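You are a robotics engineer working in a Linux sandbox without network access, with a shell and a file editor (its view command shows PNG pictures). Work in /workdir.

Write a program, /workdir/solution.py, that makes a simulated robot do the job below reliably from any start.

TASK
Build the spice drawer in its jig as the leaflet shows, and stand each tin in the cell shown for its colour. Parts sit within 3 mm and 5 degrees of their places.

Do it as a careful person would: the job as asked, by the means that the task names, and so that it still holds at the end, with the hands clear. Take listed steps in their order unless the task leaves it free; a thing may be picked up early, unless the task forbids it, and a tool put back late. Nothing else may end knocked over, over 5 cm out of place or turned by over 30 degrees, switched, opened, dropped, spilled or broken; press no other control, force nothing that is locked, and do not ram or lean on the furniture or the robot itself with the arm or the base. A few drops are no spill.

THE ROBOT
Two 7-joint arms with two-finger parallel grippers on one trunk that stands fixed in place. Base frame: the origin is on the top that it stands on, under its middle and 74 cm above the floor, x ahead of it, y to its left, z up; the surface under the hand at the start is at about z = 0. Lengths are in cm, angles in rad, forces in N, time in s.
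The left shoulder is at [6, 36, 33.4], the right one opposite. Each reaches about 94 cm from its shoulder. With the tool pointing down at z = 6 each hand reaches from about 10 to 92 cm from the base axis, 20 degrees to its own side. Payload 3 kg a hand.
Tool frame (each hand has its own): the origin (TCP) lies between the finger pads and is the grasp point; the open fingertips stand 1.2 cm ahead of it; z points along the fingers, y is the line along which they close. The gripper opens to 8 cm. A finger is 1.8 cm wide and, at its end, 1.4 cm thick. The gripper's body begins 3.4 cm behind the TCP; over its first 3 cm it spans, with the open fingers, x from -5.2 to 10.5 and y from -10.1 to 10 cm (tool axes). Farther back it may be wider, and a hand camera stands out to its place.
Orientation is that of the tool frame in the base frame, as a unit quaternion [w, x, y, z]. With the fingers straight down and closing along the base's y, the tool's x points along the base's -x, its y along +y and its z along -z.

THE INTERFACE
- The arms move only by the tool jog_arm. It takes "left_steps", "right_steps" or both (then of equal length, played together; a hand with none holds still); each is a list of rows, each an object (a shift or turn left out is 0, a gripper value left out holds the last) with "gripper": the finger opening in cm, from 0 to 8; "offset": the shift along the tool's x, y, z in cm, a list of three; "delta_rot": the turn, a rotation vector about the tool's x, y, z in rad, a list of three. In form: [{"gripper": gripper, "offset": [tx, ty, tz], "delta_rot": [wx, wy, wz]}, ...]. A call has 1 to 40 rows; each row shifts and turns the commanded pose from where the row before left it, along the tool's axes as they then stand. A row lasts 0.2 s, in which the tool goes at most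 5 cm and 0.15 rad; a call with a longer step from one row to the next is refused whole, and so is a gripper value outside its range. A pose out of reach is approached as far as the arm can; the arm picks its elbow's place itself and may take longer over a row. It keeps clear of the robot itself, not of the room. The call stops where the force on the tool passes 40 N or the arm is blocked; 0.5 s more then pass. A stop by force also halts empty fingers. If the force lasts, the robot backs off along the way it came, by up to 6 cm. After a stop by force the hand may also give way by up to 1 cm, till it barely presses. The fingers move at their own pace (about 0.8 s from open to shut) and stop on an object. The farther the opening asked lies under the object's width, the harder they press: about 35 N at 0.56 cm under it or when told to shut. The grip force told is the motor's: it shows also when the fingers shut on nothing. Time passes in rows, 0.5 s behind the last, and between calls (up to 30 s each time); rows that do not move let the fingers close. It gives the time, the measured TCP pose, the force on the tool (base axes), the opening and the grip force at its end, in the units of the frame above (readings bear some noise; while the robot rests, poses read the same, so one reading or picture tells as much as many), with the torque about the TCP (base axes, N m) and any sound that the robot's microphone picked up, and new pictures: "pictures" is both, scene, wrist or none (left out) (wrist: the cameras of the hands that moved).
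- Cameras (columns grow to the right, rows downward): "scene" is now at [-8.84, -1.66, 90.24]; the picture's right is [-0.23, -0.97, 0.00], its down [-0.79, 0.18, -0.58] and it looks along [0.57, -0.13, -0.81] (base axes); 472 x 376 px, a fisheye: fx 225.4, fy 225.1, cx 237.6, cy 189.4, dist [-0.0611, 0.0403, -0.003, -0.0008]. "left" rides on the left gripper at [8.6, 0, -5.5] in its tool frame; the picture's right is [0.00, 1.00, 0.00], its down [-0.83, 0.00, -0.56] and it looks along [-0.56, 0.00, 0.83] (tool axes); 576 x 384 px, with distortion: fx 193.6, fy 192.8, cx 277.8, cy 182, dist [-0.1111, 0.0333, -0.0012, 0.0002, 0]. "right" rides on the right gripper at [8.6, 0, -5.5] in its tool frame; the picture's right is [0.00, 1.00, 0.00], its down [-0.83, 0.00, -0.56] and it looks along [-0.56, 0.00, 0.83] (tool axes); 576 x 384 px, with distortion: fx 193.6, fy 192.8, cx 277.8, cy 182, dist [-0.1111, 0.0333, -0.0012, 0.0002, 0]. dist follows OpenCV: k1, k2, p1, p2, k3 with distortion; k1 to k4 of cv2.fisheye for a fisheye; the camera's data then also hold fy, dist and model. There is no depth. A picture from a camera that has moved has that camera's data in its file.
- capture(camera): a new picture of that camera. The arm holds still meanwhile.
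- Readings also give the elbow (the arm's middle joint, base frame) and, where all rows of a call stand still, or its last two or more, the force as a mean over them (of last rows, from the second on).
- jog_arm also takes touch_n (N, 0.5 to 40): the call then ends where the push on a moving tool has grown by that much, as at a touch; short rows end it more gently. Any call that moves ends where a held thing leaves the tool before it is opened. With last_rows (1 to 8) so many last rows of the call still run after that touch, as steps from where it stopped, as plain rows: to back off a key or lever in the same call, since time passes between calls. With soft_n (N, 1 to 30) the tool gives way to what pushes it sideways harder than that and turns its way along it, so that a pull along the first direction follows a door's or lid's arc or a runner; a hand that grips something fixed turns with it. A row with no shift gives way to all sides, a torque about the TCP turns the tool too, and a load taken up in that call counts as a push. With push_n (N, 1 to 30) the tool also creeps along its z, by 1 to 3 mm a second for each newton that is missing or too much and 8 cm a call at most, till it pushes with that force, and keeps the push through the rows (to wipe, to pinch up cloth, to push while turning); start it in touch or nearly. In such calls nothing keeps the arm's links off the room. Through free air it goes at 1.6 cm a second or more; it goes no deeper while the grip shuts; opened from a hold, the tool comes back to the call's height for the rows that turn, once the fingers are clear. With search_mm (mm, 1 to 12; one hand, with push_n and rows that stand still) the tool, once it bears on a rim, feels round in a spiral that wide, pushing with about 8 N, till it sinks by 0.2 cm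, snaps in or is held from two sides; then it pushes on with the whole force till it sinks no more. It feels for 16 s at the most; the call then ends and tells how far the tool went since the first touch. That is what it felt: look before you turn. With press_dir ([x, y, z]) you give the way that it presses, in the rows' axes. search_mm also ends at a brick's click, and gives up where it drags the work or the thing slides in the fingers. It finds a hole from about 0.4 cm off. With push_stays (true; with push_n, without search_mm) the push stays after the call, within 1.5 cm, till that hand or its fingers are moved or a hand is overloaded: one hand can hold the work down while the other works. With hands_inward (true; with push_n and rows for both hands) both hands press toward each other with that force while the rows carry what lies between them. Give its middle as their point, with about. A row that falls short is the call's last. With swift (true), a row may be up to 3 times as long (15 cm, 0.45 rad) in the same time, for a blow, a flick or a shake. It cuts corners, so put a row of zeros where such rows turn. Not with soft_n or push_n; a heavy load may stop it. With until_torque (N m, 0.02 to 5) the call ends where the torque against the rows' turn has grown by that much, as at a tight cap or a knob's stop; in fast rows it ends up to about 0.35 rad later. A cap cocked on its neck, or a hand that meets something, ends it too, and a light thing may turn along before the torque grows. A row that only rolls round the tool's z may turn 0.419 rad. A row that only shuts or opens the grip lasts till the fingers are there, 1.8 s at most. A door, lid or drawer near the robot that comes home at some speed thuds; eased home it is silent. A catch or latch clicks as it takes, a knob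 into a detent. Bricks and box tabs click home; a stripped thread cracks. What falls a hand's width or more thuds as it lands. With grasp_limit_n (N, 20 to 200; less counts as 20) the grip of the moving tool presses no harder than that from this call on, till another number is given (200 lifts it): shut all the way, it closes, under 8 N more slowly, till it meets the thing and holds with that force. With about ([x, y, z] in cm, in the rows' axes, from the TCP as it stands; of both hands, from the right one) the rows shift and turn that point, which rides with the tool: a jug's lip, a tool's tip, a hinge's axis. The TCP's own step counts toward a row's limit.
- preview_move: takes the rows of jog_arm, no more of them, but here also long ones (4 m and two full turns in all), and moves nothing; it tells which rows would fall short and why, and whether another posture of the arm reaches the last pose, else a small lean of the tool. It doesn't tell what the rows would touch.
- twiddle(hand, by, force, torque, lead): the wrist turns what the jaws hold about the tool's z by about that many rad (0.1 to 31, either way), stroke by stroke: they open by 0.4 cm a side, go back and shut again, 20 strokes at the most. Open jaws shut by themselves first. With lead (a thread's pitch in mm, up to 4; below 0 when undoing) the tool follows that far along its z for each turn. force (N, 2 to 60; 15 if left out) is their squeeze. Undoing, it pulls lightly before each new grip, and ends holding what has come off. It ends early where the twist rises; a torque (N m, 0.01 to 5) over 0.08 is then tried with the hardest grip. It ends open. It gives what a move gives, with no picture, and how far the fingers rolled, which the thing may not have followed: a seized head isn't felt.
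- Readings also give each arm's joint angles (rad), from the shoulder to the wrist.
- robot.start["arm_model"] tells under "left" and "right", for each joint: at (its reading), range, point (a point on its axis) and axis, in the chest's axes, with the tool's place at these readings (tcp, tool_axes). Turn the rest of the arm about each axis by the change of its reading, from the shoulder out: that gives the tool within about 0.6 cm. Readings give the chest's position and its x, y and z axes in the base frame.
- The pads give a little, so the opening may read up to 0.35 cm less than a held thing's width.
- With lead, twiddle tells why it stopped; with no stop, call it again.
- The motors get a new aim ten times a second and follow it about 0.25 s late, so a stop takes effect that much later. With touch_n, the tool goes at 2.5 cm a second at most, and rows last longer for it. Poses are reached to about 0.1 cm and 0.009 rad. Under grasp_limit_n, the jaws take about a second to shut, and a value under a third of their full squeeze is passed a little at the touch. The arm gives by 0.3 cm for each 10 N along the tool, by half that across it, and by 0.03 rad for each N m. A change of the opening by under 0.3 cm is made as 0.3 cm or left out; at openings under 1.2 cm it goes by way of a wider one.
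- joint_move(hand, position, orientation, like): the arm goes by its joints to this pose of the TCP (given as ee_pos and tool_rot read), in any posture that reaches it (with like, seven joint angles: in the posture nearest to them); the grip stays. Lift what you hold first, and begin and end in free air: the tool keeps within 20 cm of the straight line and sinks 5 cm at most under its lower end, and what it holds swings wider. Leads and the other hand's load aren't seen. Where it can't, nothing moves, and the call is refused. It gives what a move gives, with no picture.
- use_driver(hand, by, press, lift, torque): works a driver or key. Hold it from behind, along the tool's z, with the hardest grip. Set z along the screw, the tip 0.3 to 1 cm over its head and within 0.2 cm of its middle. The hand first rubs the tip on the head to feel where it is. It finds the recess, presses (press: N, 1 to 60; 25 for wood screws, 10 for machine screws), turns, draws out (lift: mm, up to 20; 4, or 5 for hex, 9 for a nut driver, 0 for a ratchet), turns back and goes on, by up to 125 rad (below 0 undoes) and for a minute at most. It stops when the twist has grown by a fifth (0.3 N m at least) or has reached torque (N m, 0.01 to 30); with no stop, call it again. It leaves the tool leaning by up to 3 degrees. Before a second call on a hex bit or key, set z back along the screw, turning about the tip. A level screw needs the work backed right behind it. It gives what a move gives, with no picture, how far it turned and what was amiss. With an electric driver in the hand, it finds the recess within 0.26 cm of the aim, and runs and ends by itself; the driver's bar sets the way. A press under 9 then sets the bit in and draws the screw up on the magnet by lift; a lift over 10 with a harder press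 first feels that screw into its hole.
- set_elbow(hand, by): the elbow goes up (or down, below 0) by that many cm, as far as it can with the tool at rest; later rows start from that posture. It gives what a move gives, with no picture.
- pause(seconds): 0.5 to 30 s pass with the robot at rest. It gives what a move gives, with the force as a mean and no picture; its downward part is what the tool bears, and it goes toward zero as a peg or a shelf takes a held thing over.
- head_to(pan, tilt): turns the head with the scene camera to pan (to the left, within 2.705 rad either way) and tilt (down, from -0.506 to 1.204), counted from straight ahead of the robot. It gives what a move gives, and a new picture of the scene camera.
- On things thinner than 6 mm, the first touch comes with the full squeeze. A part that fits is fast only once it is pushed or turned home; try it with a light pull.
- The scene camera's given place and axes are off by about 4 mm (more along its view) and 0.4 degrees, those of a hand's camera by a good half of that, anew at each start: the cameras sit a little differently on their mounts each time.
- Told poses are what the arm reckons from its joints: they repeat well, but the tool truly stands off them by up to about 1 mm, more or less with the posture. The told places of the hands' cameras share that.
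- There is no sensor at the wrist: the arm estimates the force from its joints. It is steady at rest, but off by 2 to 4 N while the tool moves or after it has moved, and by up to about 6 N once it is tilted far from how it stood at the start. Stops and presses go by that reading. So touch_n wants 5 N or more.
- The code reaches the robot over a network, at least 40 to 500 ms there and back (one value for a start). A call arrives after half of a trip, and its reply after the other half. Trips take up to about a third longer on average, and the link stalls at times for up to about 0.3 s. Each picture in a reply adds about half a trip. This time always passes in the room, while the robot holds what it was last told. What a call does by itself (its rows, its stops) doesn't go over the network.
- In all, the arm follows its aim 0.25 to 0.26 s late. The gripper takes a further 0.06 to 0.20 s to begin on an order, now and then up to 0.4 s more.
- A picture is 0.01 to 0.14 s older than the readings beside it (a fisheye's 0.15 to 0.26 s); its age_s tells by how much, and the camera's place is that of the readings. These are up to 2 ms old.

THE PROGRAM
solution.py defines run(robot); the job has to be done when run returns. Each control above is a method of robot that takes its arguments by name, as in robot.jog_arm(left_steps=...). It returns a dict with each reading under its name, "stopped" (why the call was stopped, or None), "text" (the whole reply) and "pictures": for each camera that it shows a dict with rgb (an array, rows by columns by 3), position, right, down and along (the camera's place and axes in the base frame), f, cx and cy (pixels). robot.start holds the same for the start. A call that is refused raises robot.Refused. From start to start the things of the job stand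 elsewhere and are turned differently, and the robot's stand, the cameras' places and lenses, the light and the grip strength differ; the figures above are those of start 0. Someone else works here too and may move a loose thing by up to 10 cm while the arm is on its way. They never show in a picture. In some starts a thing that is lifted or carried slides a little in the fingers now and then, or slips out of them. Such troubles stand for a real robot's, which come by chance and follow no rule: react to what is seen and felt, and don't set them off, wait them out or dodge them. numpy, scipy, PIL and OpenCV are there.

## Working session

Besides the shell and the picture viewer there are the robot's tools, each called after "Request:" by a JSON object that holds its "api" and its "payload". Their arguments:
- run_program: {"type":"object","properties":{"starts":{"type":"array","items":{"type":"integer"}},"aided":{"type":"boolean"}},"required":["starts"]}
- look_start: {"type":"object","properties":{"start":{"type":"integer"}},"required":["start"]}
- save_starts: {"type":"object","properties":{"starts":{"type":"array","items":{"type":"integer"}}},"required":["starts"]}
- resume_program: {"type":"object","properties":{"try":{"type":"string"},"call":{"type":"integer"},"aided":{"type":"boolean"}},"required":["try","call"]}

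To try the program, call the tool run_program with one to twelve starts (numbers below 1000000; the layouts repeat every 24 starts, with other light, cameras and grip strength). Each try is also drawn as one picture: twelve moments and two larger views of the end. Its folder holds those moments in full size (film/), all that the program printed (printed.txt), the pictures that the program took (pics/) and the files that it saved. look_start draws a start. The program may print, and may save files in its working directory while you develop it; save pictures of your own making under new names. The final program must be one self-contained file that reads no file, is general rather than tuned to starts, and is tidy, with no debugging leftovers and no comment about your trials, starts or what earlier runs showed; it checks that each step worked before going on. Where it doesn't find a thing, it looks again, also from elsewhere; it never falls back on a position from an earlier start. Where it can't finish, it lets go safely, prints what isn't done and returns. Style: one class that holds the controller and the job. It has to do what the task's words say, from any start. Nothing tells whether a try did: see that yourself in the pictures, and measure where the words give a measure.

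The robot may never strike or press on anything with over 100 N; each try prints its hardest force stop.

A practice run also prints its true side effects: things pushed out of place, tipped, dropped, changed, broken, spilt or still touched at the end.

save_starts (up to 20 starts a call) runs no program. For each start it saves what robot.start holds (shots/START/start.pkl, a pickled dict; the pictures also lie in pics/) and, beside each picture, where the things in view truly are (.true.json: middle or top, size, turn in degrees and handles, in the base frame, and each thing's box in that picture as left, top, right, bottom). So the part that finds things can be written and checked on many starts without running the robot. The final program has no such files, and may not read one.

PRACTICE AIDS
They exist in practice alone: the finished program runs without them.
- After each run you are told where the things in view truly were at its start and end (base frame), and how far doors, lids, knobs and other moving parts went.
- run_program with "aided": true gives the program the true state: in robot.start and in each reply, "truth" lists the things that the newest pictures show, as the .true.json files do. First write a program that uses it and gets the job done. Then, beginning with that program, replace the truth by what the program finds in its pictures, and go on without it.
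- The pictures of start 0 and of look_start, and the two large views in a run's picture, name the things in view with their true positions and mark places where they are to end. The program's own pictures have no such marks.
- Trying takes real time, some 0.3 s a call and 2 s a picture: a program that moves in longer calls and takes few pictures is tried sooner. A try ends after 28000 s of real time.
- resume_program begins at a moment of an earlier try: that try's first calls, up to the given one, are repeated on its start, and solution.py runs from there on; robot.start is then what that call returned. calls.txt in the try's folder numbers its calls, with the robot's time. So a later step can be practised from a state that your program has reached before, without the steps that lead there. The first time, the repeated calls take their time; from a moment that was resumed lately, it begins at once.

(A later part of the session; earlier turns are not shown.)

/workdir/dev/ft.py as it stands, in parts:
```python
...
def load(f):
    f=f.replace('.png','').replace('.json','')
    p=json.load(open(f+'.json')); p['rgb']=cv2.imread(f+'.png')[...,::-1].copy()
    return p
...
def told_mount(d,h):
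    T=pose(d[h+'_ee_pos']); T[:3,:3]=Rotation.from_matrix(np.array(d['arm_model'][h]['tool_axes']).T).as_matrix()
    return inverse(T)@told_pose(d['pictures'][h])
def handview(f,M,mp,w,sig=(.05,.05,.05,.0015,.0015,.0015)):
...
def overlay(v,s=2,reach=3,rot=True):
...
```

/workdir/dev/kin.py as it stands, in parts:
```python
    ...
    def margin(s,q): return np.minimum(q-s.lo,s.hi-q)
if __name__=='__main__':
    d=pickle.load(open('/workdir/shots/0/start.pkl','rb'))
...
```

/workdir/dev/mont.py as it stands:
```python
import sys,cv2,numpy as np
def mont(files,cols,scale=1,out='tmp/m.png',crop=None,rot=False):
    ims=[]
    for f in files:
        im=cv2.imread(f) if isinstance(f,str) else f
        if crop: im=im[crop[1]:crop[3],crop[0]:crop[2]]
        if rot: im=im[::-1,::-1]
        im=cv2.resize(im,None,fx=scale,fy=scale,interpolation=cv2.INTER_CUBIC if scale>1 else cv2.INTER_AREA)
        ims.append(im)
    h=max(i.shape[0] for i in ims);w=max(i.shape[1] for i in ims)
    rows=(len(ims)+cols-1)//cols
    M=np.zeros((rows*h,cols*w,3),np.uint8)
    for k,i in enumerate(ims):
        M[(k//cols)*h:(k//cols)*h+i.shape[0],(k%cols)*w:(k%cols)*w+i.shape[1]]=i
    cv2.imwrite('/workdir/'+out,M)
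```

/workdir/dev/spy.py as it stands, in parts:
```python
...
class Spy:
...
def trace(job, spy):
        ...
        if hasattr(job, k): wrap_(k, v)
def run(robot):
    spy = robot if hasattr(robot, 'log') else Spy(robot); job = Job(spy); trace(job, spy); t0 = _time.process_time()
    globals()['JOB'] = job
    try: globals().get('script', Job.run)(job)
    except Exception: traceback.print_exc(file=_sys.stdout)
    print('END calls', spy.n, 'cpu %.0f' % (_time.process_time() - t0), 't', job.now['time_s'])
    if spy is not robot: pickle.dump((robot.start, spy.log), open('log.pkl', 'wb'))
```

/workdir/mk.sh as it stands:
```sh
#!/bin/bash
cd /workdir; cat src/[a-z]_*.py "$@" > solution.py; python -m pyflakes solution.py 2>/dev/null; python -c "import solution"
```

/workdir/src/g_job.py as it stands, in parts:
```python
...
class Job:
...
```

Request:
{"api": "run_program", "payload": {"starts": [6,0,17,8], "aided": true}}

```text
start 6: the program ran to its end; ended at 112 s after 52 calls; force stops 0; side effects: drawer side is still touched; picture: runs/013_start6/film.png
truly, at the start (base frame, cm): drawer side middle [37.1, 18.5, 3.2], turned 0.0 degrees; drawer side middle [37.1, 22.2, 3.2], turned 0.0 degrees; drawer back middle [37.5, 25.9, 3.2], turned 0.0 degrees; long divider middle [37.5, 29.6, 2.4], turned 0.0 degrees; long divider middle [37.5, 33.3, 2.4], turned 0.0 degrees; short divider middle [29.0, 37.0, 2.4], turned 0.0 degrees; short divider middle [29.0, 40.7, 2.4], turned 0.0 degrees; short divider middle [45.9, 37.0, 2.4], turned 0.0 degrees; short divider middle [45.9, 40.7, 2.4], turned 0.0 degrees; paprika tin middle [37.5, -55.6, 3.5], turned 14.0 degrees; sage tin middle [48.4, -52.8, 3.5], turned 61.0 degrees; turmeric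 tin middle [9.8, -10.8, 3.5], turned 91.0 degrees; pepper tin middle [41.3, -32.2, 3.5], turned -156.0 degrees; mace tin middle [22.1, -47.5, 3.5], turned 97.0 degrees; juniper tin middle [20.7, -30.0, 3.5], turned -160.0 degrees; salt tin middle [29.1, -25.1, 3.5], turned -96.0 degrees
truly, at the end (base frame, cm): drawer side middle [39.5, 12.0, 11.2], turned 0.0 degrees; drawer side middle [37.1, 22.2, 3.2], turned 0.0 degrees; drawer back middle [37.5, 25.9, 3.2], turned 0.0 degrees; long divider middle [37.5, 29.6, 2.4], turned 0.0 degrees; long divider middle [37.5, 33.3, 2.4], turned 0.0 degrees; short divider middle [29.0, 37.0, 2.4], turned 0.0 degrees; short divider middle [29.0, 40.7, 2.4], turned 0.0 degrees; short divider middle [45.9, 37.0, 2.4], turned 0.0 degrees; short divider middle [45.9, 40.7, 2.4], turned 0.0 degrees; paprika tin middle [37.5, -55.6, 3.5], turned 14.0 degrees; sage tin middle [48.4, -52.8, 3.5], turned 61.0 degrees; turmeric tin middle [9.8, -10.8, 3.5], turned 91.0 degrees; pepper tin middle [41.3, -32.2, 3.5], turned -156.0 degrees; mace tin middle [22.1, -47.5, 3.5], turned 97.0 degrees; juniper tin middle [20.7, -30.0, 3.5], turned -160.0 degrees; salt tin middle [29.1, -25.1, 3.5], turned -96.0 degrees
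Traceback (most recent call last):
  File "solution.py", line 1040, in g
    try: after(r, *a, **k)
         ~~~~~^^^^^^^^^^^^
  File "solution.py", line 1050, in <lambda>
    'survey': lambda r: print('#%d survey jig' % spy.n, world(job.jig)[:2, 3], '%.4f' % yaw_of(world(job.jig)), 'page', world(job.page.parent)[:2, 3], 'L', off(job.left), 'R', off(job.right), '\n   tins', *[world(t.frame)[:2, 3].round(1) for t in job.tins]),
                              ~~~~~~~~~~~~~~~~~^~~~~~~
TypeError: %d format: a real number is required, not function
Traceback (most recent call last):
  File "solution.py", line 1040, in g
    try: after(r, *a, **k)
         ~~~~~^^^^^^^^^^^^
  File "solution.py", line 1051, in <lambda>
    'sight_racked': lambda r, b, *a: print('#%d ==' % spy.n, b.name, 'racked', world(b.frame)[:3, 3], off(b.frame), 'share %.2f' % found_share(b.frame), truth(world(b.frame)[:3, 3])),
                                           ~~~~~~~~~^~~~~~~
TypeError: %d format: a real number is required, not function
Traceback (most recent call last):
  File "solution.py", line 1040, in g
    try: after(r, *a, **k)
         ~~~~~^^^^^^^^^^^^
  File "solution.py", line 1052, in <lambda>
    'sight_held': lambda r, h, V, **k: print('  #%d held' % spy.n, len(V), off(h.load.frame), 'jig', off(job.jig), 'share %.2f %.2f' % (r, found_share(*job.built())), 'tcp', job.tool(h)[:3, 3],
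                                             ~~~~~~~~~~~~~^~~~~~~
TypeError: %d format: a real number is required, not function
Traceback (most recent call last):
  File "solution.py", line 1062, in run
    try: globals().get('script', Job.run)(job)
         ~~~~~~~~~~~~~~~~~~~~~~~~~~~~~~~~^^^^^
  File "solution.py", line 1007, in run
    self.mount_board(board)
    ~~~~~~~~~~~~~~~~^^^^^^^
  File "solution.py", line 999, in mount_board
    self.insert(board)
    ~~~~~~~~~~~^^^^^^^
  File "solution.py", line 961, in insert
    if self.enter(board, entry, nudge, views):
       ~~~~~~~~~~^^^^^^^^^^^^^^^^^^^^^^^^^^^^
  File "solution.py", line 1039, in g
    r = f(*a, **k)
  File "solution.py", line 941, in enter
    self.line_up(board, entry + 0.4, nudge, views)
    ~~~~~~~~~~~~^^^^^^^^^^^^^^^^^^^^^^^^^^^^^^^^^^
  File "solution.py", line 931, in line_up
    raise RuntimeError(f'the {board.name} is not seen in the hand')
RuntimeError: the left side is not seen in the hand
END calls <function Robot.__getattr__.<locals>.call at 0x7f99a4d3fec0> cpu 33 t 110.9

start 0: the program ran to its end; ended at 481 s after 397 calls; force stops 0; side effects: drawer short is still touched; picture: runs/013_start0/film.png
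truly, at the start (base frame, cm): drawer side middle [37.1, 38.5, 3.2], turned 0.0 degrees; drawer side middle [37.1, 42.2, 3.2], turned 0.0 degrees; drawer back middle [37.5, 45.9, 3.2], turned 0.0 degrees; long divider middle [37.5, 49.6, 2.4], turned 0.0 degrees; long divider middle [37.5, 53.3, 2.4], turned 0.0 degrees; short divider middle [29.0, 57.0, 2.4], turned 0.0 degrees; short divider middle [29.0, 60.7, 2.4], turned 0.0 degrees; short divider middle [45.9, 57.0, 2.4], turned 0.0 degrees; short divider middle [45.9, 60.7, 2.4], turned 0.0 degrees; paprika tin middle [32.3, -7.1, 3.5], turned -70.0 degrees; sage tin middle [9.0, -9.4, 3.5], turned 18.0 degrees; turmeric tin middle [13.5, 5.2, 3.5], turned 129.0 degrees; pepper tin middle [22.1, -30.0, 3.5], turned -4.0 degrees; mace tin middle [36.5, -25.0, 3.5], turned 90.0 degrees; juniper tin middle [37.3, -18.2, 3.5], turned 11.0 degrees; salt tin middle [16.0, 21.6, 3.5], turned 71.0 degrees
truly, at the end (base frame, cm): drawer side middle [39.6, 32.2, 3.4], turned 0.0 degrees; drawer side middle [39.7, 1.7, 3.4], turned 0.0 degrees; drawer back middle [47.6, 16.9, 3.4], turned -90.0 degrees; long divider middle [41.3, 16.9, 2.6], turned -90.0 degrees; long divider middle [35.3, 17.0, 2.6], turned -90.0 degrees; short divider middle [29.0, 57.0, 2.4], turned 0.0 degrees; short divider middle [29.0, 60.7, 2.4], turned 0.0 degrees; short divider middle [41.5, 7.9, 8.6], turned 0.0 degrees; short divider middle [45.9, 60.7, 2.4], turned 0.0 degrees; paprika tin middle [32.3, -7.1, 3.5], turned -70.0 degrees; sage tin middle [9.0, -9.4, 3.5], turned 18.0 degrees; turmeric tin middle [13.5, 5.2, 3.5], turned 129.0 degrees; pepper tin middle [22.1, -30.0, 3.5], turned -4.0 degrees; mace tin middle [36.5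, -25.0, 3.5], turned 90.0 degrees; juniper tin middle [37.3, -18.2, 3.5], turned 11.0 degrees; salt tin middle [16.0, 21.6, 3.5], turned 71.0 degrees
 'tcp', job.tool(h)[:3, 3],
                                             ~~~~~~~~~~~~~^~~~~~~
TypeError: %d format: a real number is required, not function
Traceback (most recent call last):
  File "solution.py", line 1040, in g
    try: after(r, *a, **k)
         ~~~~~^^^^^^^^^^^^
  File "solution.py", line 1052, in <lambda>
    'sight_held': lambda r, h, V, **k: print('  #%d held' % spy.n, len(V), off(h.load.frame), 'jig', off(job.jig), 'share %.2f %.2f' % (r, found_share(*job.built())), 'tcp', job.tool(h)[:3, 3],
                                             ~~~~~~~~~~~~~^~~~~~~
TypeError: %d format: a real number is required, not function
Traceback (most recent call last):
  File "solution.py", line 1040, in g
    try: after(r, *a, **k)
         ~~~~~^^^^^^^^^^^^
  File "solution.py", line 1054, in <lambda>
    'enter': lambda r, b, e, n, V: print('  #%d ENTER' % spy.n, b.name, e, n, r, job.now['left_wrist_force']),
                                         ~~~~~~~~~~~~~~^~~~~~~
TypeError: %d format: a real number is required, not function
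Traceback (most recent call last):
  File "solution.py", line 1040, in g
    try: after(r, *a, **k)
         ~~~~~^^^^^^^^^^^^
  File "solution.py", line 1052, in <lambda>
    'sight_held': lambda r, h, V, **k: print('  #%d held' % spy.n, len(V), off(h.load.frame), 'jig', off(job.jig), 'share %.2f %.2f' % (r, found_share(*job.built())), 'tcp', job.tool(h)[:3, 3],
                                             ~~~~~~~~~~~~~^~~~~~~
TypeError: %d format: a real number is required, not function
Traceback (most recent call last):
  File "solution.py", line 1062, in run
    try: globals().get('script', Job.run)(job)
         ~~~~~~~~~~~~~~~~~~~~~~~~~~~~~~~~^^^^^
  File "solution.py", line 1007, in run
    self.mount_board(board)
    ~~~~~~~~~~~~~~~~^^^^^^^
  File "solution.py", line 999, in mount_board
    self.insert(board)
    ~~~~~~~~~~~^^^^^^^
  File "solution.py", line 961, in insert
    if self.enter(board, entry, nudge, views):
       ~~~~~~~~~~^^^^^^^^^^^^^^^^^^^^^^^^^^^^
  File "solution.py", line 1039, in g
    r = f(*a, **k)
  File "solution.py", line 941, in enter
    self.line_up(board, entry + 0.4, nudge, views)
    ~~~~~~~~~~~~^^^^^^^^^^^^^^^^^^^^^^^^^^^^^^^^^^
  File "solution.py", line 931, in line_up
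    raise RuntimeError(f'the {board.name} is not seen in the hand')
RuntimeError: the short divider 1 is not seen in the hand
END calls <function Robot.__getattr__.<locals>.call at 0x7f477d043e20> cpu 81 t 480.4

start 17: the program ran to its end; ended at 114 s after 74 calls; force stops 0; side effects: drawer side is still touched; picture: runs/013_start17/film.png
truly, at the start (base frame, cm): drawer side middle [32.1, 18.5, 3.2], turned 0.0 degrees; drawer side middle [32.1, 22.2, 3.2], turned 0.0 degrees; drawer back middle [32.5, 25.9, 3.2], turned 0.0 degrees; long divider middle [32.5, 29.6, 2.4], turned 0.0 degrees; long divider middle [32.5, 33.3, 2.4], turned 0.0 degrees; short divider middle [24.0, 37.0, 2.4], turned 0.0 degrees; short divider middle [24.0, 40.7, 2.4], turned 0.0 degrees; short divider middle [40.9, 37.0, 2.4], turned 0.0 degrees; short divider middle [40.9, 40.7, 2.4], turned 0.0 degrees; paprika tin middle [0.3, -11.2, 3.5], turned -141.0 degrees; turmeric tin middle [11.3, -20.9, 3.5], turned -67.0 degrees; pepper tin middle [22.7, -28.5, 3.5], turned 65.0 degrees; mace tin middle [36.5, -28.7, 3.5], turned 117.0 degrees; juniper tin middle [52.1, -39.7, 3.5], turned -81.0 degrees; salt tin middle [40.3, -40.9, 3.5], turned 142.0 degrees; cloves tin middle [12.6, 9.2, 3.5], turned 151.0 degrees
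truly, at the end (base frame, cm): drawer side middle [33.7, 12.1, 11.7], turned 0.0 degrees; drawer side middle [32.1, 22.2, 3.2], turned 0.0 degrees; drawer back middle [32.5, 25.9, 3.2], turned 0.0 degrees; long divider middle [32.5, 29.6, 2.4], turned 0.0 degrees; long divider middle [32.5, 33.3, 2.4], turned 0.0 degrees; short divider middle [24.0, 37.0, 2.4], turned 0.0 degrees; short divider middle [24.0, 40.7, 2.4], turned 0.0 degrees; short divider middle [40.9, 37.0, 2.4], turned 0.0 degrees; short divider middle [40.9, 40.7, 2.4], turned 0.0 degrees; paprika tin middle [0.3, -11.2, 3.5], turned -141.0 degrees; sage tin middle [22.8, -46.7, 3.5], turned 21.0 degrees; turmeric tin middle [11.3, -20.9, 3.5], turned -67.0 degrees; pepper tin middle [22.7, -28.5, 3.5], turned 65.0 degrees; mace tin middle [36.5, -28.7, 3.5], turned 117.0 degrees; juniper tin middle [52.1, -39.7, 3.5], turned -81.0 degrees; salt tin middle [40.3, -40.9, 3.5], turned 142.0 degrees
t())), 'tcp', job.tool(h)[:3, 3],
                                             ~~~~~~~~~~~~~^~~~~~~
TypeError: %d format: a real number is required, not function
Traceback (most recent call last):
  File "solution.py", line 1040, in g
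    try: after(r, *a, **k)
         ~~~~~^^^^^^^^^^^^
  File "solution.py", line 1052, in <lambda>
    'sight_held': lambda r, h, V, **k: print('  #%d held' % spy.n, len(V), off(h.load.frame), 'jig', off(job.jig), 'share %.2f %.2f' % (r, found_share(*job.built())), 'tcp', job.tool(h)[:3, 3],
                                             ~~~~~~~~~~~~~^~~~~~~
TypeError: %d format: a real number is required, not function
Traceback (most recent call last):
  File "solution.py", line 1040, in g
    try: after(r, *a, **k)
         ~~~~~^^^^^^^^^^^^
  File "solution.py", line 1054, in <lambda>
    'enter': lambda r, b, e, n, V: print('  #%d ENTER' % spy.n, b.name, e, n, r, job.now['left_wrist_force']),
                                         ~~~~~~~~~~~~~~^~~~~~~
TypeError: %d format: a real number is required, not function
Traceback (most recent call last):
  File "solution.py", line 1040, in g
    try: after(r, *a, **k)
         ~~~~~^^^^^^^^^^^^
  File "solution.py", line 1052, in <lambda>
    'sight_held': lambda r, h, V, **k: print('  #%d held' % spy.n, len(V), off(h.load.frame), 'jig', off(job.jig), 'share %.2f %.2f' % (r, found_share(*job.built())), 'tcp', job.tool(h)[:3, 3],
                                             ~~~~~~~~~~~~~^~~~~~~
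TypeError: %d format: a real number is required, not function
Traceback (most recent call last):
  File "solution.py", line 1062, in run
    try: globals().get('script', Job.run)(job)
         ~~~~~~~~~~~~~~~~~~~~~~~~~~~~~~~~^^^^^
  File "solution.py", line 1007, in run
    self.mount_board(board)
    ~~~~~~~~~~~~~~~~^^^^^^^
  File "solution.py", line 999, in mount_board
    self.insert(board)
    ~~~~~~~~~~~^^^^^^^
  File "solution.py", line 961, in insert
    if self.enter(board, entry, nudge, views):
       ~~~~~~~~~~^^^^^^^^^^^^^^^^^^^^^^^^^^^^
  File "solution.py", line 1039, in g
    r = f(*a, **k)
  File "solution.py", line 941, in enter
    self.line_up(board, entry + 0.4, nudge, views)
    ~~~~~~~~~~~~^^^^^^^^^^^^^^^^^^^^^^^^^^^^^^^^^^
  File "solution.py", line 931, in line_up
    raise RuntimeError(f'the {board.name} is not seen in the hand')
RuntimeError: the left side is not seen in the hand
END calls <function Robot.__getattr__.<locals>.call at 0x7f7f19e93ec0> cpu 35 t 113.4

start 8: the program ran to its end; ended at 121 s after 82 calls; force stops 0; side effects: none; picture: runs/013_start8/film.png
truly, at the start (base frame, cm): drawer side middle [32.1, 28.5, 3.2], turned 0.0 degrees; drawer side middle [32.1, 32.2, 3.2], turned 0.0 degrees; drawer back middle [32.5, 35.9, 3.2], turned 0.0 degrees; long divider middle [32.5, 39.6, 2.4], turned 0.0 degrees; long divider middle [32.5, 43.3, 2.4], turned 0.0 degrees; short divider middle [24.0, 47.0, 2.4], turned 0.0 degrees; short divider middle [24.0, 50.7, 2.4], turned 0.0 degrees; short divider middle [40.9, 47.0, 2.4], turned 0.0 degrees; short divider middle [40.9, 50.7, 2.4], turned 0.0 degrees; paprika tin middle [29.7, -40.1, 3.5], turned -147.0 degrees; sage tin middle [32.3, -26.2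, 3.5], turned -134.0 degrees; turmeric tin middle [23.9, -17.5, 3.5], turned -119.0 degrees; pepper tin middle [43.1, -41.6, 3.5], turned -125.0 degrees; mace tin middle [4.9, -22.8, 3.5], turned 28.0 degrees; juniper tin middle [52.3, -26.1, 3.5], turned 46.0 degrees; salt tin middle [14.3, 0.4, 3.5], turned -86.0 degrees
truly, at the end (base frame, cm): drawer side middle [33.2, 22.3, 7.3], turned 0.0 degrees; drawer side middle [32.1, 32.2, 3.2], turned 0.0 degrees; drawer back middle [32.5, 35.9, 3.2], turned 0.0 degrees; long divider middle [32.5, 39.6, 2.4], turned 0.0 degrees; long divider middle [32.5, 43.3, 2.4], turned 0.0 degrees; short divider middle [24.0, 47.0, 2.4], turned 0.0 degrees; short divider middle [24.0, 50.7, 2.4], turned 0.0 degrees; short divider middle [40.9, 47.0, 2.4], turned 0.0 degrees; short divider middle [40.9, 50.7, 2.4], turned 0.0 degrees; paprika tin middle [29.7, -40.1, 3.5], turned -147.0 degrees; sage tin middle [32.3, -26.2, 3.5], turned -134.0 degrees; turmeric tin middle [23.9, -17.5, 3.5], turned -119.0 degrees; pepper tin middle [43.1, -41.6, 3.5], turned -125.0 degrees; mace tin middle [4.9, -22.8, 3.5], turned 28.0 degrees; juniper tin middle [52.3, -26.1, 3.5], turned 46.0 degrees; salt tin middle [14.3, 0.4, 3.5], turned -86.0 degrees
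 try: after(r, *a, **k)
         ~~~~~^^^^^^^^^^^^
  File "solution.py", line 1052, in <lambda>
    'sight_held': lambda r, h, V, **k: print('  #%d held' % spy.n, len(V), off(h.load.frame), 'jig', off(job.jig), 'share %.2f %.2f' % (r, found_share(*job.built())), 'tcp', job.tool(h)[:3, 3],
                                             ~~~~~~~~~~~~~^~~~~~~
TypeError: %d format: a real number is required, not function
Traceback (most recent call last):
  File "solution.py", line 1040, in g
    try: after(r, *a, **k)
         ~~~~~^^^^^^^^^^^^
  File "solution.py", line 1052, in <lambda>
    'sight_held': lambda r, h, V, **k: print('  #%d held' % spy.n, len(V), off(h.load.frame), 'jig', off(job.jig), 'share %.2f %.2f' % (r, found_share(*job.built())), 'tcp', job.tool(h)[:3, 3],
                                             ~~~~~~~~~~~~~^~~~~~~
TypeError: %d format: a real number is required, not function
Traceback (most recent call last):
  File "solution.py", line 1040, in g
    try: after(r, *a, **k)
         ~~~~~^^^^^^^^^^^^
  File "solution.py", line 1052, in <lambda>
    'sight_held': lambda r, h, V, **k: print('  #%d held' % spy.n, len(V), off(h.load.frame), 'jig', off(job.jig), 'share %.2f %.2f' % (r, found_share(*job.built())), 'tcp', job.tool(h)[:3, 3],
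                                             ~~~~~~~~~~~~~^~~~~~~
TypeError: %d format: a real number is required, not function
Traceback (most recent call last):
  File "solution.py", line 1040, in g
    try: after(r, *a, **k)
         ~~~~~^^^^^^^^^^^^
  File "solution.py", line 1054, in <lambda>
    'enter': lambda r, b, e, n, V: print('  #%d ENTER' % spy.n, b.name, e, n, r, job.now['left_wrist_force']),
                                         ~~~~~~~~~~~~~~^~~~~~~
TypeError: %d format: a real number is required, not function
Traceback (most recent call last):
  File "solution.py", line 1062, in run
    try: globals().get('script', Job.run)(job)
         ~~~~~~~~~~~~~~~~~~~~~~~~~~~~~~~~^^^^^
  File "solution.py", line 1007, in run
    self.mount_board(board)
    ~~~~~~~~~~~~~~~~^^^^^^^
  File "solution.py", line 1000, in mount_board
    self.check_seated(board)
    ~~~~~~~~~~~~~~~~~^^^^^^^
  File "solution.py", line 1039, in g
    r = f(*a, **k)
  File "solution.py", line 994, in check_seated
    raise RuntimeError(f'the {board.name} does not sit in its place')
RuntimeError: the left side does not sit in its place
END calls <function Robot.__getattr__.<locals>.call at 0x7f54b5250040> cpu 34 t 120.5
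```

```bash
cd /workdir && python - <<'EOF'
s=open('dev/spy.py').read()
a=s.index('def run(robot):')
s=s[:a]+'''def run(robot):
    import contextlib, io
    live = not isinstance(robot, Spy); spy = Spy(robot) if live else robot
    job = Job(spy); trace(job, spy); t0 = _time.process_time(); globals()['JOB'] = job
    out = open('trace.txt', 'w', buffering=1) if live else _sys.stdout
    last = ''
    with contextlib.redirect_stdout(out):
        try: globals().get('script', Job.run)(job)
        except Exception as e: traceback.print_exc(file=_sys.stdout); last = repr(e)
    print('END', sum(t.done for t in job.boards), sum(t.done for t in job.tins), 'cpu %.0f' % (_time.process_time() - t0), last)
    if live:
        for name, kw, r in spy.log:
            if isinstance(r, dict):
                for p in r.get('pictures', {}).values(): p['rgb'] = cv2.imencode('.png', p['rgb'])[1]
        pickle.dump((robot.start, spy.log), open('log.pkl', 'wb'))
'''
open('dev/spy.py','w').write(s)
EOF
cat > dev/rp.py <<'EOF'
"""offline replay: python -i rp.py RUN [stop_call]; replies are matched by order and kind"""
from ft import *
exec(compile(open('/workdir/dev/spy.py').read(),'spy.py','exec'))
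class Done(BaseException): pass
class Tape:
    class Refused(Exception): pass
    def __init__(s,run,stop=10**9):
        s.start,s.log=pickle.load(open(f'/workdir/runs/{run}/log.pkl','rb')); s.k=0; s.stop=stop
    def __getattr__(s,name):
        def call(**kw):
            if s.k>=min(len(s.log),s.stop): raise Done()
            n,_,r=s.log[s.k]
            if n!=name:
                print('DIVERGED at',s.k+1,n,name); raise Done()
            s.k+=1
            if isinstance(r,str): raise s.Refused(r)
            for p in r.get('pictures',{}).values():
                if p['rgb'].ndim<3: p['rgb']=cv2.imdecode(p['rgb'],1)
            return r
        return call
FITS=[]
_fit=fit
def fit(views,plays,*a,**k):
    _fit(views,plays,*a,**k)
    if SNAP: FITS.append((SPY.n,[overlay(v,SNAP[0]) for v in views[-2:]]) if SPY.n>=SNAP[1] else (SPY.n,[]))
SNAP=None
def replay(name,stop=10**9,snap=None):
    global SPY,SNAP
    SNAP=snap; FITS.clear(); SPY=Spy(Tape(name,stop))
    try: run(SPY)
    except Done: pass
    return JOB
if __name__=='__main__':
    replay(sys.argv[1],int(sys.argv[2]) if len(sys.argv)>2 else 10**9)
EOF
./mk.sh dev/spy.py; ls runs/013_start6/pics | tail -6; ls runs/013_start0/pics | tail -4; ls runs/013_start8/pics | tail -8; cd dev; python - <<'EOF'
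from mont import *
import glob
F=[sorted(glob.glob(f'/workdir/runs/013_start{i}/pics/*left.png'))[k] for i,k in ((6,-1),(17,-1),(0,-1),(8,-1))]
mont(F,2,1,'tmp/a.png',rot=True)
EOF
```

```text
049_left.json
049_left.png
054_left.json
054_left.png
064_left.json
064_left.png
434_left.json
434_left.png
436_left.json
436_left.png
080_left.json
080_left.png
086_left.json
086_left.png
093_left.json
093_left.png
097_left.json
097_left.png
```

View /workdir/tmp/a.png

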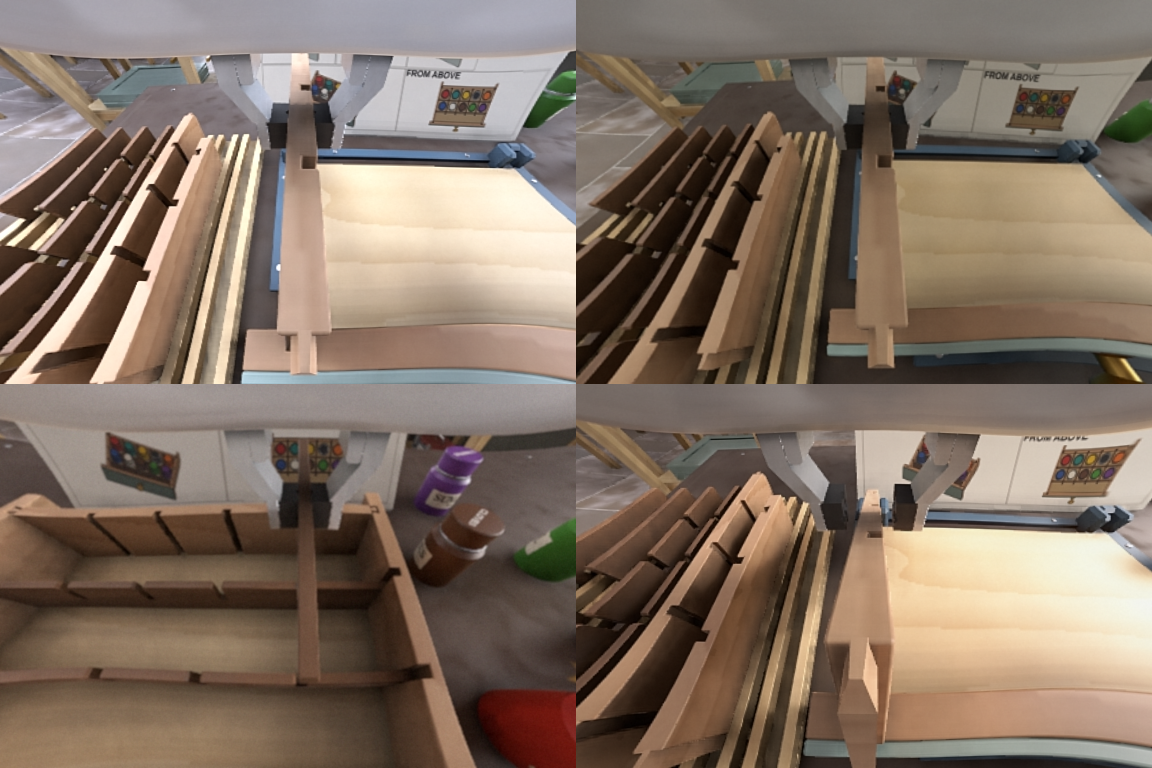

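Request:
{"api": "run_program", "payload": {"starts": [6,0,8], "aided": true}}

```text
start 6: the program ran to its end; ended at 232 s after 141 calls; force stops 0; side effects: none; picture: runs/014_start6/film.png
truly, at the start (base frame, cm): drawer side middle [37.1, 18.5, 3.2], turned 0.0 degrees; drawer side middle [37.1, 22.2, 3.2], turned 0.0 degrees; drawer back middle [37.5, 25.9, 3.2], turned 0.0 degrees; long divider middle [37.5, 29.6, 2.4], turned 0.0 degrees; long divider middle [37.5, 33.3, 2.4], turned 0.0 degrees; short divider middle [29.0, 37.0, 2.4], turned 0.0 degrees; short divider middle [29.0, 40.7, 2.4], turned 0.0 degrees; short divider middle [45.9, 37.0, 2.4], turned 0.0 degrees; short divider middle [45.9, 40.7, 2.4], turned 0.0 degrees; paprika tin middle [37.5, -55.6, 3.5], turned 14.0 degrees; sage tin middle [48.4, -52.8, 3.5], turned 61.0 degrees; turmeric tin middle [9.8, -10.8, 3.5], turned 91.0 degrees; pepper tin middle [41.3, -32.2, 3.5], turned -156.0 degrees; mace tin middle [22.1, -47.5, 3.5], turned 97.0 degrees; juniper tin middle [20.7, -30.0, 3.5], turned -160.0 degrees; salt tin middle [29.1, -25.1, 3.5], turned -96.0 degrees
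truly, at the end (base frame, cm): drawer side middle [39.5, 12.2, 3.4], turned 0.0 degrees; drawer side middle [39.3, -18.4, 7.1], turned 0.0 degrees; drawer back middle [37.5, 25.9, 3.2], turned 0.0 degrees; long divider middle [37.5, 29.6, 2.4], turned 0.0 degrees; long divider middle [37.5, 33.3, 2.4], turned 0.0 degrees; short divider middle [29.0, 37.0, 2.4], turned 0.0 degrees; short divider middle [29.0, 40.7, 2.4], turned 0.0 degrees; short divider middle [45.9, 37.0, 2.4], turned 0.0 degrees; paprika tin middle [37.5, -55.6, 3.5], turned 14.0 degrees; sage tin middle [48.4, -52.8, 3.5], turned 61.0 degrees; turmeric tin middle [9.8, -10.8, 3.5], turned 91.0 degrees; pepper tin middle [41.3, -32.2, 3.5], turned -156.0 degrees; mace tin middle [22.1, -47.5, 3.5], turned 97.0 degrees; juniper tin middle [20.7, -30.0, 3.5], turned -160.0 degrees; salt tin middle [29.1, -25.1, 3.5], turned -96.0 degrees; cloves tin middle [49.3, -33.8, 3.5], turned -171.0 degrees
END 1 0 cpu 39 RuntimeError('the right side does not sit in its place')

start 0: the program ran to its end; ended at 148 s after 105 calls; force stops 0; side effects: none; picture: runs/014_start0/film.png
truly, at the start (base frame, cm): drawer side middle [37.1, 38.5, 3.2], turned 0.0 degrees; drawer side middle [37.1, 42.2, 3.2], turned 0.0 degrees; drawer back middle [37.5, 45.9, 3.2], turned 0.0 degrees; long divider middle [37.5, 49.6, 2.4], turned 0.0 degrees; long divider middle [37.5, 53.3, 2.4], turned 0.0 degrees; short divider middle [29.0, 57.0, 2.4], turned 0.0 degrees; short divider middle [29.0, 60.7, 2.4], turned 0.0 degrees; short divider middle [45.9, 57.0, 2.4], turned 0.0 degrees; short divider middle [45.9, 60.7, 2.4], turned 0.0 degrees; paprika tin middle [32.3, -7.1, 3.5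], turned -70.0 degrees; sage tin middle [9.0, -9.4, 3.5], turned 18.0 degrees; turmeric tin middle [13.5, 5.2, 3.5], turned 129.0 degrees; pepper tin middle [22.1, -30.0, 3.5], turned -4.0 degrees; mace tin middle [36.5, -25.0, 3.5], turned 90.0 degrees; juniper tin middle [37.3, -18.2, 3.5], turned 11.0 degrees; salt tin middle [16.0, 21.6, 3.5], turned 71.0 degrees
truly, at the end (base frame, cm): drawer side middle [39.1, 32.2, 7.1], turned -1.0 degrees; drawer side middle [37.1, 42.2, 3.2], turned 0.0 degrees; drawer back middle [37.5, 45.9, 3.2], turned 0.0 degrees; long divider middle [37.5, 49.6, 2.4], turned 0.0 degrees; long divider middle [37.5, 53.3, 2.4], turned 0.0 degrees; short divider middle [29.0, 57.0, 2.4], turned 0.0 degrees; short divider middle [29.0, 60.7, 2.4], turned 0.0 degrees; short divider middle [45.9, 57.0, 2.4], turned 0.0 degrees; short divider middle [45.9, 60.7, 2.4], turned 0.0 degrees; paprika tin middle [32.3, -7.1, 3.5], turned -70.0 degrees; sage tin middle [9.0, -9.4, 3.5], turned 18.0 degrees; turmeric tin middle [13.5, 5.2, 3.5], turned 129.0 degrees; pepper tin middle [22.1, -30.0, 3.5], turned -4.0 degrees; mace tin middle [36.5, -25.0, 3.5], turned 90.0 degrees; juniper tin middle [37.3, -18.2, 3.5], turned 11.0 degrees; salt tin middle [16.0, 21.6, 3.5], turned 71.0 degrees
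END 0 0 cpu 38 RuntimeError('the left side does not sit in its place')

start 8: the program ran to its end; ended at 617 s after 582 calls; force stops 1, the hardest at 40 N; side effects: drawer short is still touched; picture: runs/014_start8/film.png
truly, at the start (base frame, cm): drawer side middle [32.1, 28.5, 3.2], turned 0.0 degrees; drawer side middle [32.1, 32.2, 3.2], turned 0.0 degrees; drawer back middle [32.5, 35.9, 3.2], turned 0.0 degrees; long divider middle [32.5, 39.6, 2.4], turned 0.0 degrees; long divider middle [32.5, 43.3, 2.4], turned 0.0 degrees; short divider middle [24.0, 47.0, 2.4], turned 0.0 degrees; short divider middle [24.0, 50.7, 2.4], turned 0.0 degrees; short divider middle [40.9, 47.0, 2.4], turned 0.0 degrees; short divider middle [40.9, 50.7, 2.4], turned 0.0 degrees; paprika tin middle [29.7, -40.1, 3.5], turned -147.0 degrees; sage tin middle [32.3, -26.2, 3.5], turned -134.0 degrees; turmeric tin middle [23.9, -17.5, 3.5], turned -119.0 degrees; pepper tin middle [43.1, -41.6, 3.5], turned -125.0 degrees; mace tin middle [4.9, -22.8, 3.5], turned 28.0 degrees; juniper tin middle [52.3, -26.1, 3.5], turned 46.0 degrees; salt tin middle [14.3, 0.4, 3.5], turned -86.0 degrees
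truly, at the end (base frame, cm): drawer side middle [34.7, 22.3, 3.4], turned 0.0 degrees; drawer side middle [34.7, -8.4, 4.3], turned 0.0 degrees; drawer back middle [42.5, 7.6, 6.1], turned -90.0 degrees; long divider middle [36.7, 7.0, 5.7], turned -89.0 degrees; short divider middle [24.0, 47.0, 2.4], turned 0.0 degrees; short divider middle [24.0, 50.7, 2.4], turned 0.0 degrees; short divider middle [36.4, -2.1, 9.9], turned 0.0 degrees; short divider middle [40.9, 50.7, 2.4], turned 0.0 degrees; paprika tin middle [29.7, -40.1, 3.5], turned -147.0 degrees; sage tin middle [32.3, -26.2, 3.5], turned -134.0 degrees; turmeric tin middle [23.9, -17.5, 3.5], turned -119.0 degrees; pepper tin middle [43.1, -41.6, 3.5], turned -125.0 degrees; mace tin middle [4.9, -22.8, 3.5], turned 28.0 degrees; juniper tin middle [52.3, -26.1, 3.5], turned 46.0 degrees; cloves tin middle [38.0, -16.9, 3.5], turned -79.0 degrees; basil tin middle [40.3, -27.5, 3.5], turned 23.0 degrees
END 5 0 cpu 102 RuntimeError('the left arm was stopped on its way')
```

```bash
cd /workdir && cut -c1-230 runs/014_start0/trace.txt | head -24; echo; cut -c1-230 runs/014_start6/trace.txt | head -30
```

```text
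#40 survey jig [29.88 16.93] 0.0009 page [54.87 16.99] L [ 0.27 -0.12  0.15 -0.14 -0.07 -0.24] R [ 0.25 -0.02  0.25  0.13  0.34  0.14] 
   tins [32.1 -7.2] [ 8.9 -9.5] [13.3  5.2] [ 21.8 -30. ] [ 36.4 -25.2] [ 37.1 -18.4] [15.9 21.5] [45.8 -5.9] [ 46.6 -19.1] [ 56.8 -10.2]
#44 == left side racked [36.99 38.45  0.59] [ 0.02  0.02 -0.01  0.91  0.   -0.14] share 0.94 T drawer  [37.1, 38.5, 3.2] y0.0 t0 [0.6, 5.8]
#56 == left side racked [38.   38.37  0.57] [ 0.02  0.02 -0.02  0.44  0.   -0.14] share 0.95 T drawer  [38.1, 38.5, 3.2] y0.0 t0 [0.6, 5.8]
  #64 held 1 [ 0.05 -0.02 -0.05  0.46  0.28  0.34] jig [ 0.02  0.02 -0.07  0.26  0.07  0.07] share 0.49 0.95 tcp [38.31 32.27 13.31] miss [-0.07 -0.    7.82  0.15  0.31  0.43]
  #69 STOP stopped in row 8 (left hand): the force on the tool changed by as much as was asked; the commanded pose now li [38.41, 32.37, 12.49] [-0.1, -1.4, -1.4]
  #70 held 1 [ 0.05 -0.03 -0.07  0.59  1.1   0.36] jig [-0.04  0.02 -0.06  0.31  0.08  0.16] share 0.50 0.90 tcp [38.41 32.37 12.49] miss [ 0.1   0.05  6.98 -0.01  0.92 -0.45]
  #70 ENTER left side 8.2 (0, 0) False [-0.1, -1.4, -1.4]
  #72 held 1 [ 0.07 -0.03 -0.07  0.59  0.8   0.44] jig [-0.04  0.01 -0.07  0.25  0.02  0.14] share 0.56 0.95 tcp [38.32 32.25 13.66] miss [ 0.03 -0.04  8.18  0.02  0.73 -0.42]
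  #75 held 2 [ 0.1  -0.04 -0.08  0.77  0.33  0.38] jig [-0.04  0.02 -0.08  0.38  0.02  0.12] share 0.66 0.94 tcp [38.27 32.29 13.29] miss [ 0.03 -0.02  7.81 -0.08 -0.64 -0.42]
  #77 held 3 [ 0.11 -0.04 -0.08  0.89  0.18  0.29] jig [-0.04  0.02 -0.08  0.49  0.02  0.12] share 0.68 0.95 tcp [38.27 32.31 13.3 ] miss [ 0.03 -0.01  7.77 -0.07 -0.8   0.41]
  #82 STOP stopped in row 8 (left hand): the force on the tool changed by as much as was asked; the commanded pose now li [38.34, 32.29, 12.43] [1.9, -0.8, 0.8]
  #83 held 1 [ 0.06 -0.03 -0.07  0.66  1.    0.4 ] jig [-0.08  0.01 -0.08  0.3   0.07  0.21] share 0.50 0.93 tcp [38.34 32.29 12.43] miss [ 0.02 -0.01  6.91  0.01  1.57 -0.15]
  #83 ENTER left side 8.2 (0, 0) False [1.9, -0.8, 0.8]
  #85 held 1 [ 0.04 -0.03 -0.07  0.62  1.22  0.4 ] jig [-0.07 -0.   -0.09  0.26  0.02  0.23] share 0.52 0.95 tcp [38.24 32.31 13.63] miss [-0.05 -0.02  8.21 -0.01  1.74 -0.16]
  #90 held 2 [ 0.07 -0.04 -0.07  0.83  0.75  0.33] jig [-0.07  0.02 -0.08  0.41 -0.01  0.22] share 0.67 0.94 tcp [38.32 32.35 13.2 ] miss [ 0.13  0.06  7.73  0.52 -0.51 -0.21]
  #95 held 3 [ 0.08 -0.04 -0.08  0.9   0.7   0.28] jig [-0.07  0.03 -0.07  0.53 -0.01  0.19] share 0.72 0.95 tcp [38.32 32.26 13.25] miss [ 0.08 -0.08  7.79 -0.4  -0.35 -0.19]
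  #101 held 1 [ 0.05 -0.03 -0.08  0.59  1.27  0.47] jig [-0.05  0.02 -0.08  0.31  0.08  0.4 ] share 0.52 0.96 tcp [38.4  32.34 12.38] miss [0.12 0.05 6.86 0.19 1.21 0.51]
  #101 ENTER left side 8.2 (0.1, 0) True [2.7, -1.9, 4.3]
  #102 STOP stopped in row 13 (left hand): the force on the tool changed by as much as was asked; the commanded pose now l [38.9, 32.27, 9.92] [3.4, -0.7, 3.1]
Traceback (most recent call last):
  File "solution.py", line 1066, in run
    try: globals().get('script', Job.run)(job)
         ~~~~~~~~~~~~~~~~~~~~~~~~~~~~~~~~^^^^^

#40 survey jig [30.02 -3.19] 0.0019 page [54.81 -3.11] L [-0.1   0.06  0.07 -0.06  0.3  -0.  ] R [ 0.2   0.07  0.26  0.02  0.21 -0.26] 
   tins [ 37.6 -55.6] [ 48.5 -52.8] [  9.9 -11. ] [ 41.4 -32.3] [ 22.2 -47.7] [ 20.7 -30.2] [ 29.1 -25.3] [ 49.3 -33.8] [ 61.7 -30.7] [ 48.4 -42.4]
#44 == left side racked [37.33 18.31  0.57] [-0.05 -0.02 -0.03  0.68  0.   -0.13] share 0.92 T drawer  [37.1, 18.5, 3.2] y0.0 t0 [0.6, 5.8]
  #52 held 1 [-0.05 -0.03 -0.05  0.67  0.69  0.72] jig [ 0.18 -0.03 -0.03  0.19  0.03 -0.06] share 0.40 0.99 tcp [38.55 12.1  13.24] miss [-0.22  0.02  7.82  0.73  0.67  1.09]
  #57 held 2 [ 0.03 -0.07 -0.07  1.53 -0.34  0.79] jig [ 0.18 -0.03 -0.02  0.25  0.02 -0.09] share 0.78 0.98 tcp [38.74 12.12 13.23] miss [ 0.1  -0.05  7.8   0.75 -1.26  0.31]
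  #62 held 3 [ 0.04 -0.08 -0.07  1.72 -0.41  0.57] jig [ 0.18 -0.02 -0.01  0.32 -0.01 -0.07] share 0.87 0.99 tcp [38.69 12.2  13.24] miss [ 0.01 -0.02  7.77  0.08  0.19 -0.48]
  #68 held 1 [-0.04 -0.06 -0.06  1.18  1.09  1.04] jig [ 0.17 -0.04 -0.02  0.21 -0.03  0.13] share 0.54 0.95 tcp [38.8  12.26 12.29] miss [ 0.02  0.02  6.84 -0.43  2.21 -0.33]
  #68 ENTER left side 8.2 (0, 0) False [2.0, 0.6, 2.7]
  #70 held 1 [-0.04 -0.05 -0.08  1.1   1.17  1.08] jig [ 0.15 -0.04 -0.02  0.15 -0.03  0.33] share 0.54 0.96 tcp [38.71 12.26 13.33] miss [ 0.03  0.03  7.88 -0.37  1.78 -0.4 ]
  #75 held 2 [-0.03 -0.07 -0.08  1.5   1.14  0.83] jig [ 0.14 -0.04 -0.01  0.25 -0.05  0.31] share 0.83 0.97 tcp [38.65 12.28 13.21] miss [ 0.09  0.03  7.76  0.16 -0.47 -0.04]
  #81 held 1 [-0.12 -0.06 -0.09  1.14  2.68  1.01] jig [ 0.13 -0.02 -0.03  0.1  -0.    0.27] share 0.60 0.97 tcp [38.74 12.21 12.25] miss [ 0.03 -0.02  6.83 -0.17  2.36  0.14]
  #81 ENTER left side 8.2 (0, 0) False [2.3, -0.2, 3.2]
  #83 held 1 [-0.1  -0.05 -0.1   1.1   2.52  0.98] jig [ 0.13 -0.03 -0.02  0.19 -0.02  0.33] share 0.47 0.99 tcp [38.64 12.23 13.34] miss [-0.01  0.    7.88 -0.2   1.73  0.11]
  #88 held 2 [-0.11 -0.08 -0.1   1.55  2.66  0.71] jig [ 0.12 -0.03 -0.02  0.26 -0.04  0.3 ] share 0.82 0.99 tcp [38.64 12.2  13.18] miss [ 0.04 -0.03  7.75  0.34  0.16 -0.14]
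  #94 held 1 [-0.11 -0.06 -0.09  1.16  2.58  0.99] jig [ 0.15 -0.04 -0.03  0.07  0.03  0.25] share 0.60 1.00 tcp [38.72 12.25 12.14] miss [0.05 0.03 6.76 0.1  0.03 0.18]
  #94 ENTER left side 8.2 (0.1, 0) True [-0.4, -1.2, -0.6]
  #95 STOP stopped in row 29 (left hand): the force on the tool changed by as much as was asked; the commanded pose now l [38.7, 12.18, 5.36] [-1.0, -0.7, -1.4]
  #98 seated left side T drawer  [39.5, 12.2, 3.4] y0.0 t0 [0.8, 6.0] t 173.0
#102 == right side racked [37.33 21.94  0.58] [-0.08 -0.03 -0.03 -0.8   0.   -0.23] share 0.96 T drawer  [37.1, 22.2, 3.2] y0.0 t180 [0.6, 5.8]
  #110 held 1 [ 0.09 -0.07 -0.12  1.37 -0.45  0.84] jig [ 0.08 -0.14  0.01 -0.14 -0.05  0.41] share 0.80 0.96 tcp [ 38.72 -18.66  13.06] miss [-0.04 -0.16  7.61  1.63 -0.65 -0.09]
  #115 held 2 [ 0.1  -0.09 -0.12  1.72 -0.48  0.45] jig [ 0.08 -0.15  0.01 -0.17 -0.08  0.38] share 0.97 0.96 tcp [ 38.86 -18.46  13.25] miss [ 0.05 -0.05  7.76  0.53  0.18  0.05]
  #121 held 1 [-0.07 -0.06 -0.13  1.26  3.03  0.96] jig [ 0.1  -0.14  0.01 -0.11 -0.09  0.27] share 0.76 0.94 tcp [ 38.87 -18.5   12.38] miss [-0.12 -0.1   6.89 -0.86  4.45  0.52]
  #121 ENTER right side 8.2 (0, 0) False [0.1, 0.1, 2.1]
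  #123 held 1 [-0.07 -0.06 -0.15  1.26  3.27  0.97] jig [ 0.09 -0.15  0.01 -0.14 -0.07  0.27] share 0.67 0.96 tcp [ 38.76 -18.47  13.35] miss [-0.22 -0.07  7.86 -0.8   3.91  0.63]
  #128 held 2 [-0.07 -0.08 -0.15  1.65  3.29  0.58] jig [ 0.09 -0.15  0.01 -0.22 -0.11  0.37] share 0.92 0.95 tcp [ 38.79 -18.5   13.26] miss [ 0.01 -0.07  7.76  0.88 -0.32 -0.81]
  #131 held 3 [-0.07 -0.09 -0.15  1.78  3.32  0.4 ] jig [ 0.08 -0.15  0.02 -0.24 -0.07  0.42] share 0.96 0.96 tcp [ 38.78 -18.38  13.33] miss [-0.04 -0.01  7.82  0.12  0.47 -0.15]
  #137 held 1 [-0.11 -0.06 -0.15  1.28  3.96  0.94] jig [ 0.09 -0.12 -0.03 -0.11  0.04  0.46] share 0.66 0.98 tcp [ 38.9  -18.35  12.43] miss [ 0.01  0.05  6.98 -0.52  0.87  0.26]
  #137 ENTER right side 8.2 (0, 0) True [1.5, -0.9, 3.8]
  #138 STOP stopped in row 16 (left hand): the force on the tool changed by as much as was asked; the commanded pose now l [39.39, -18.36, 9.43] [-0.3, -0.4, -1.3]
Traceback (most recent call last):
```

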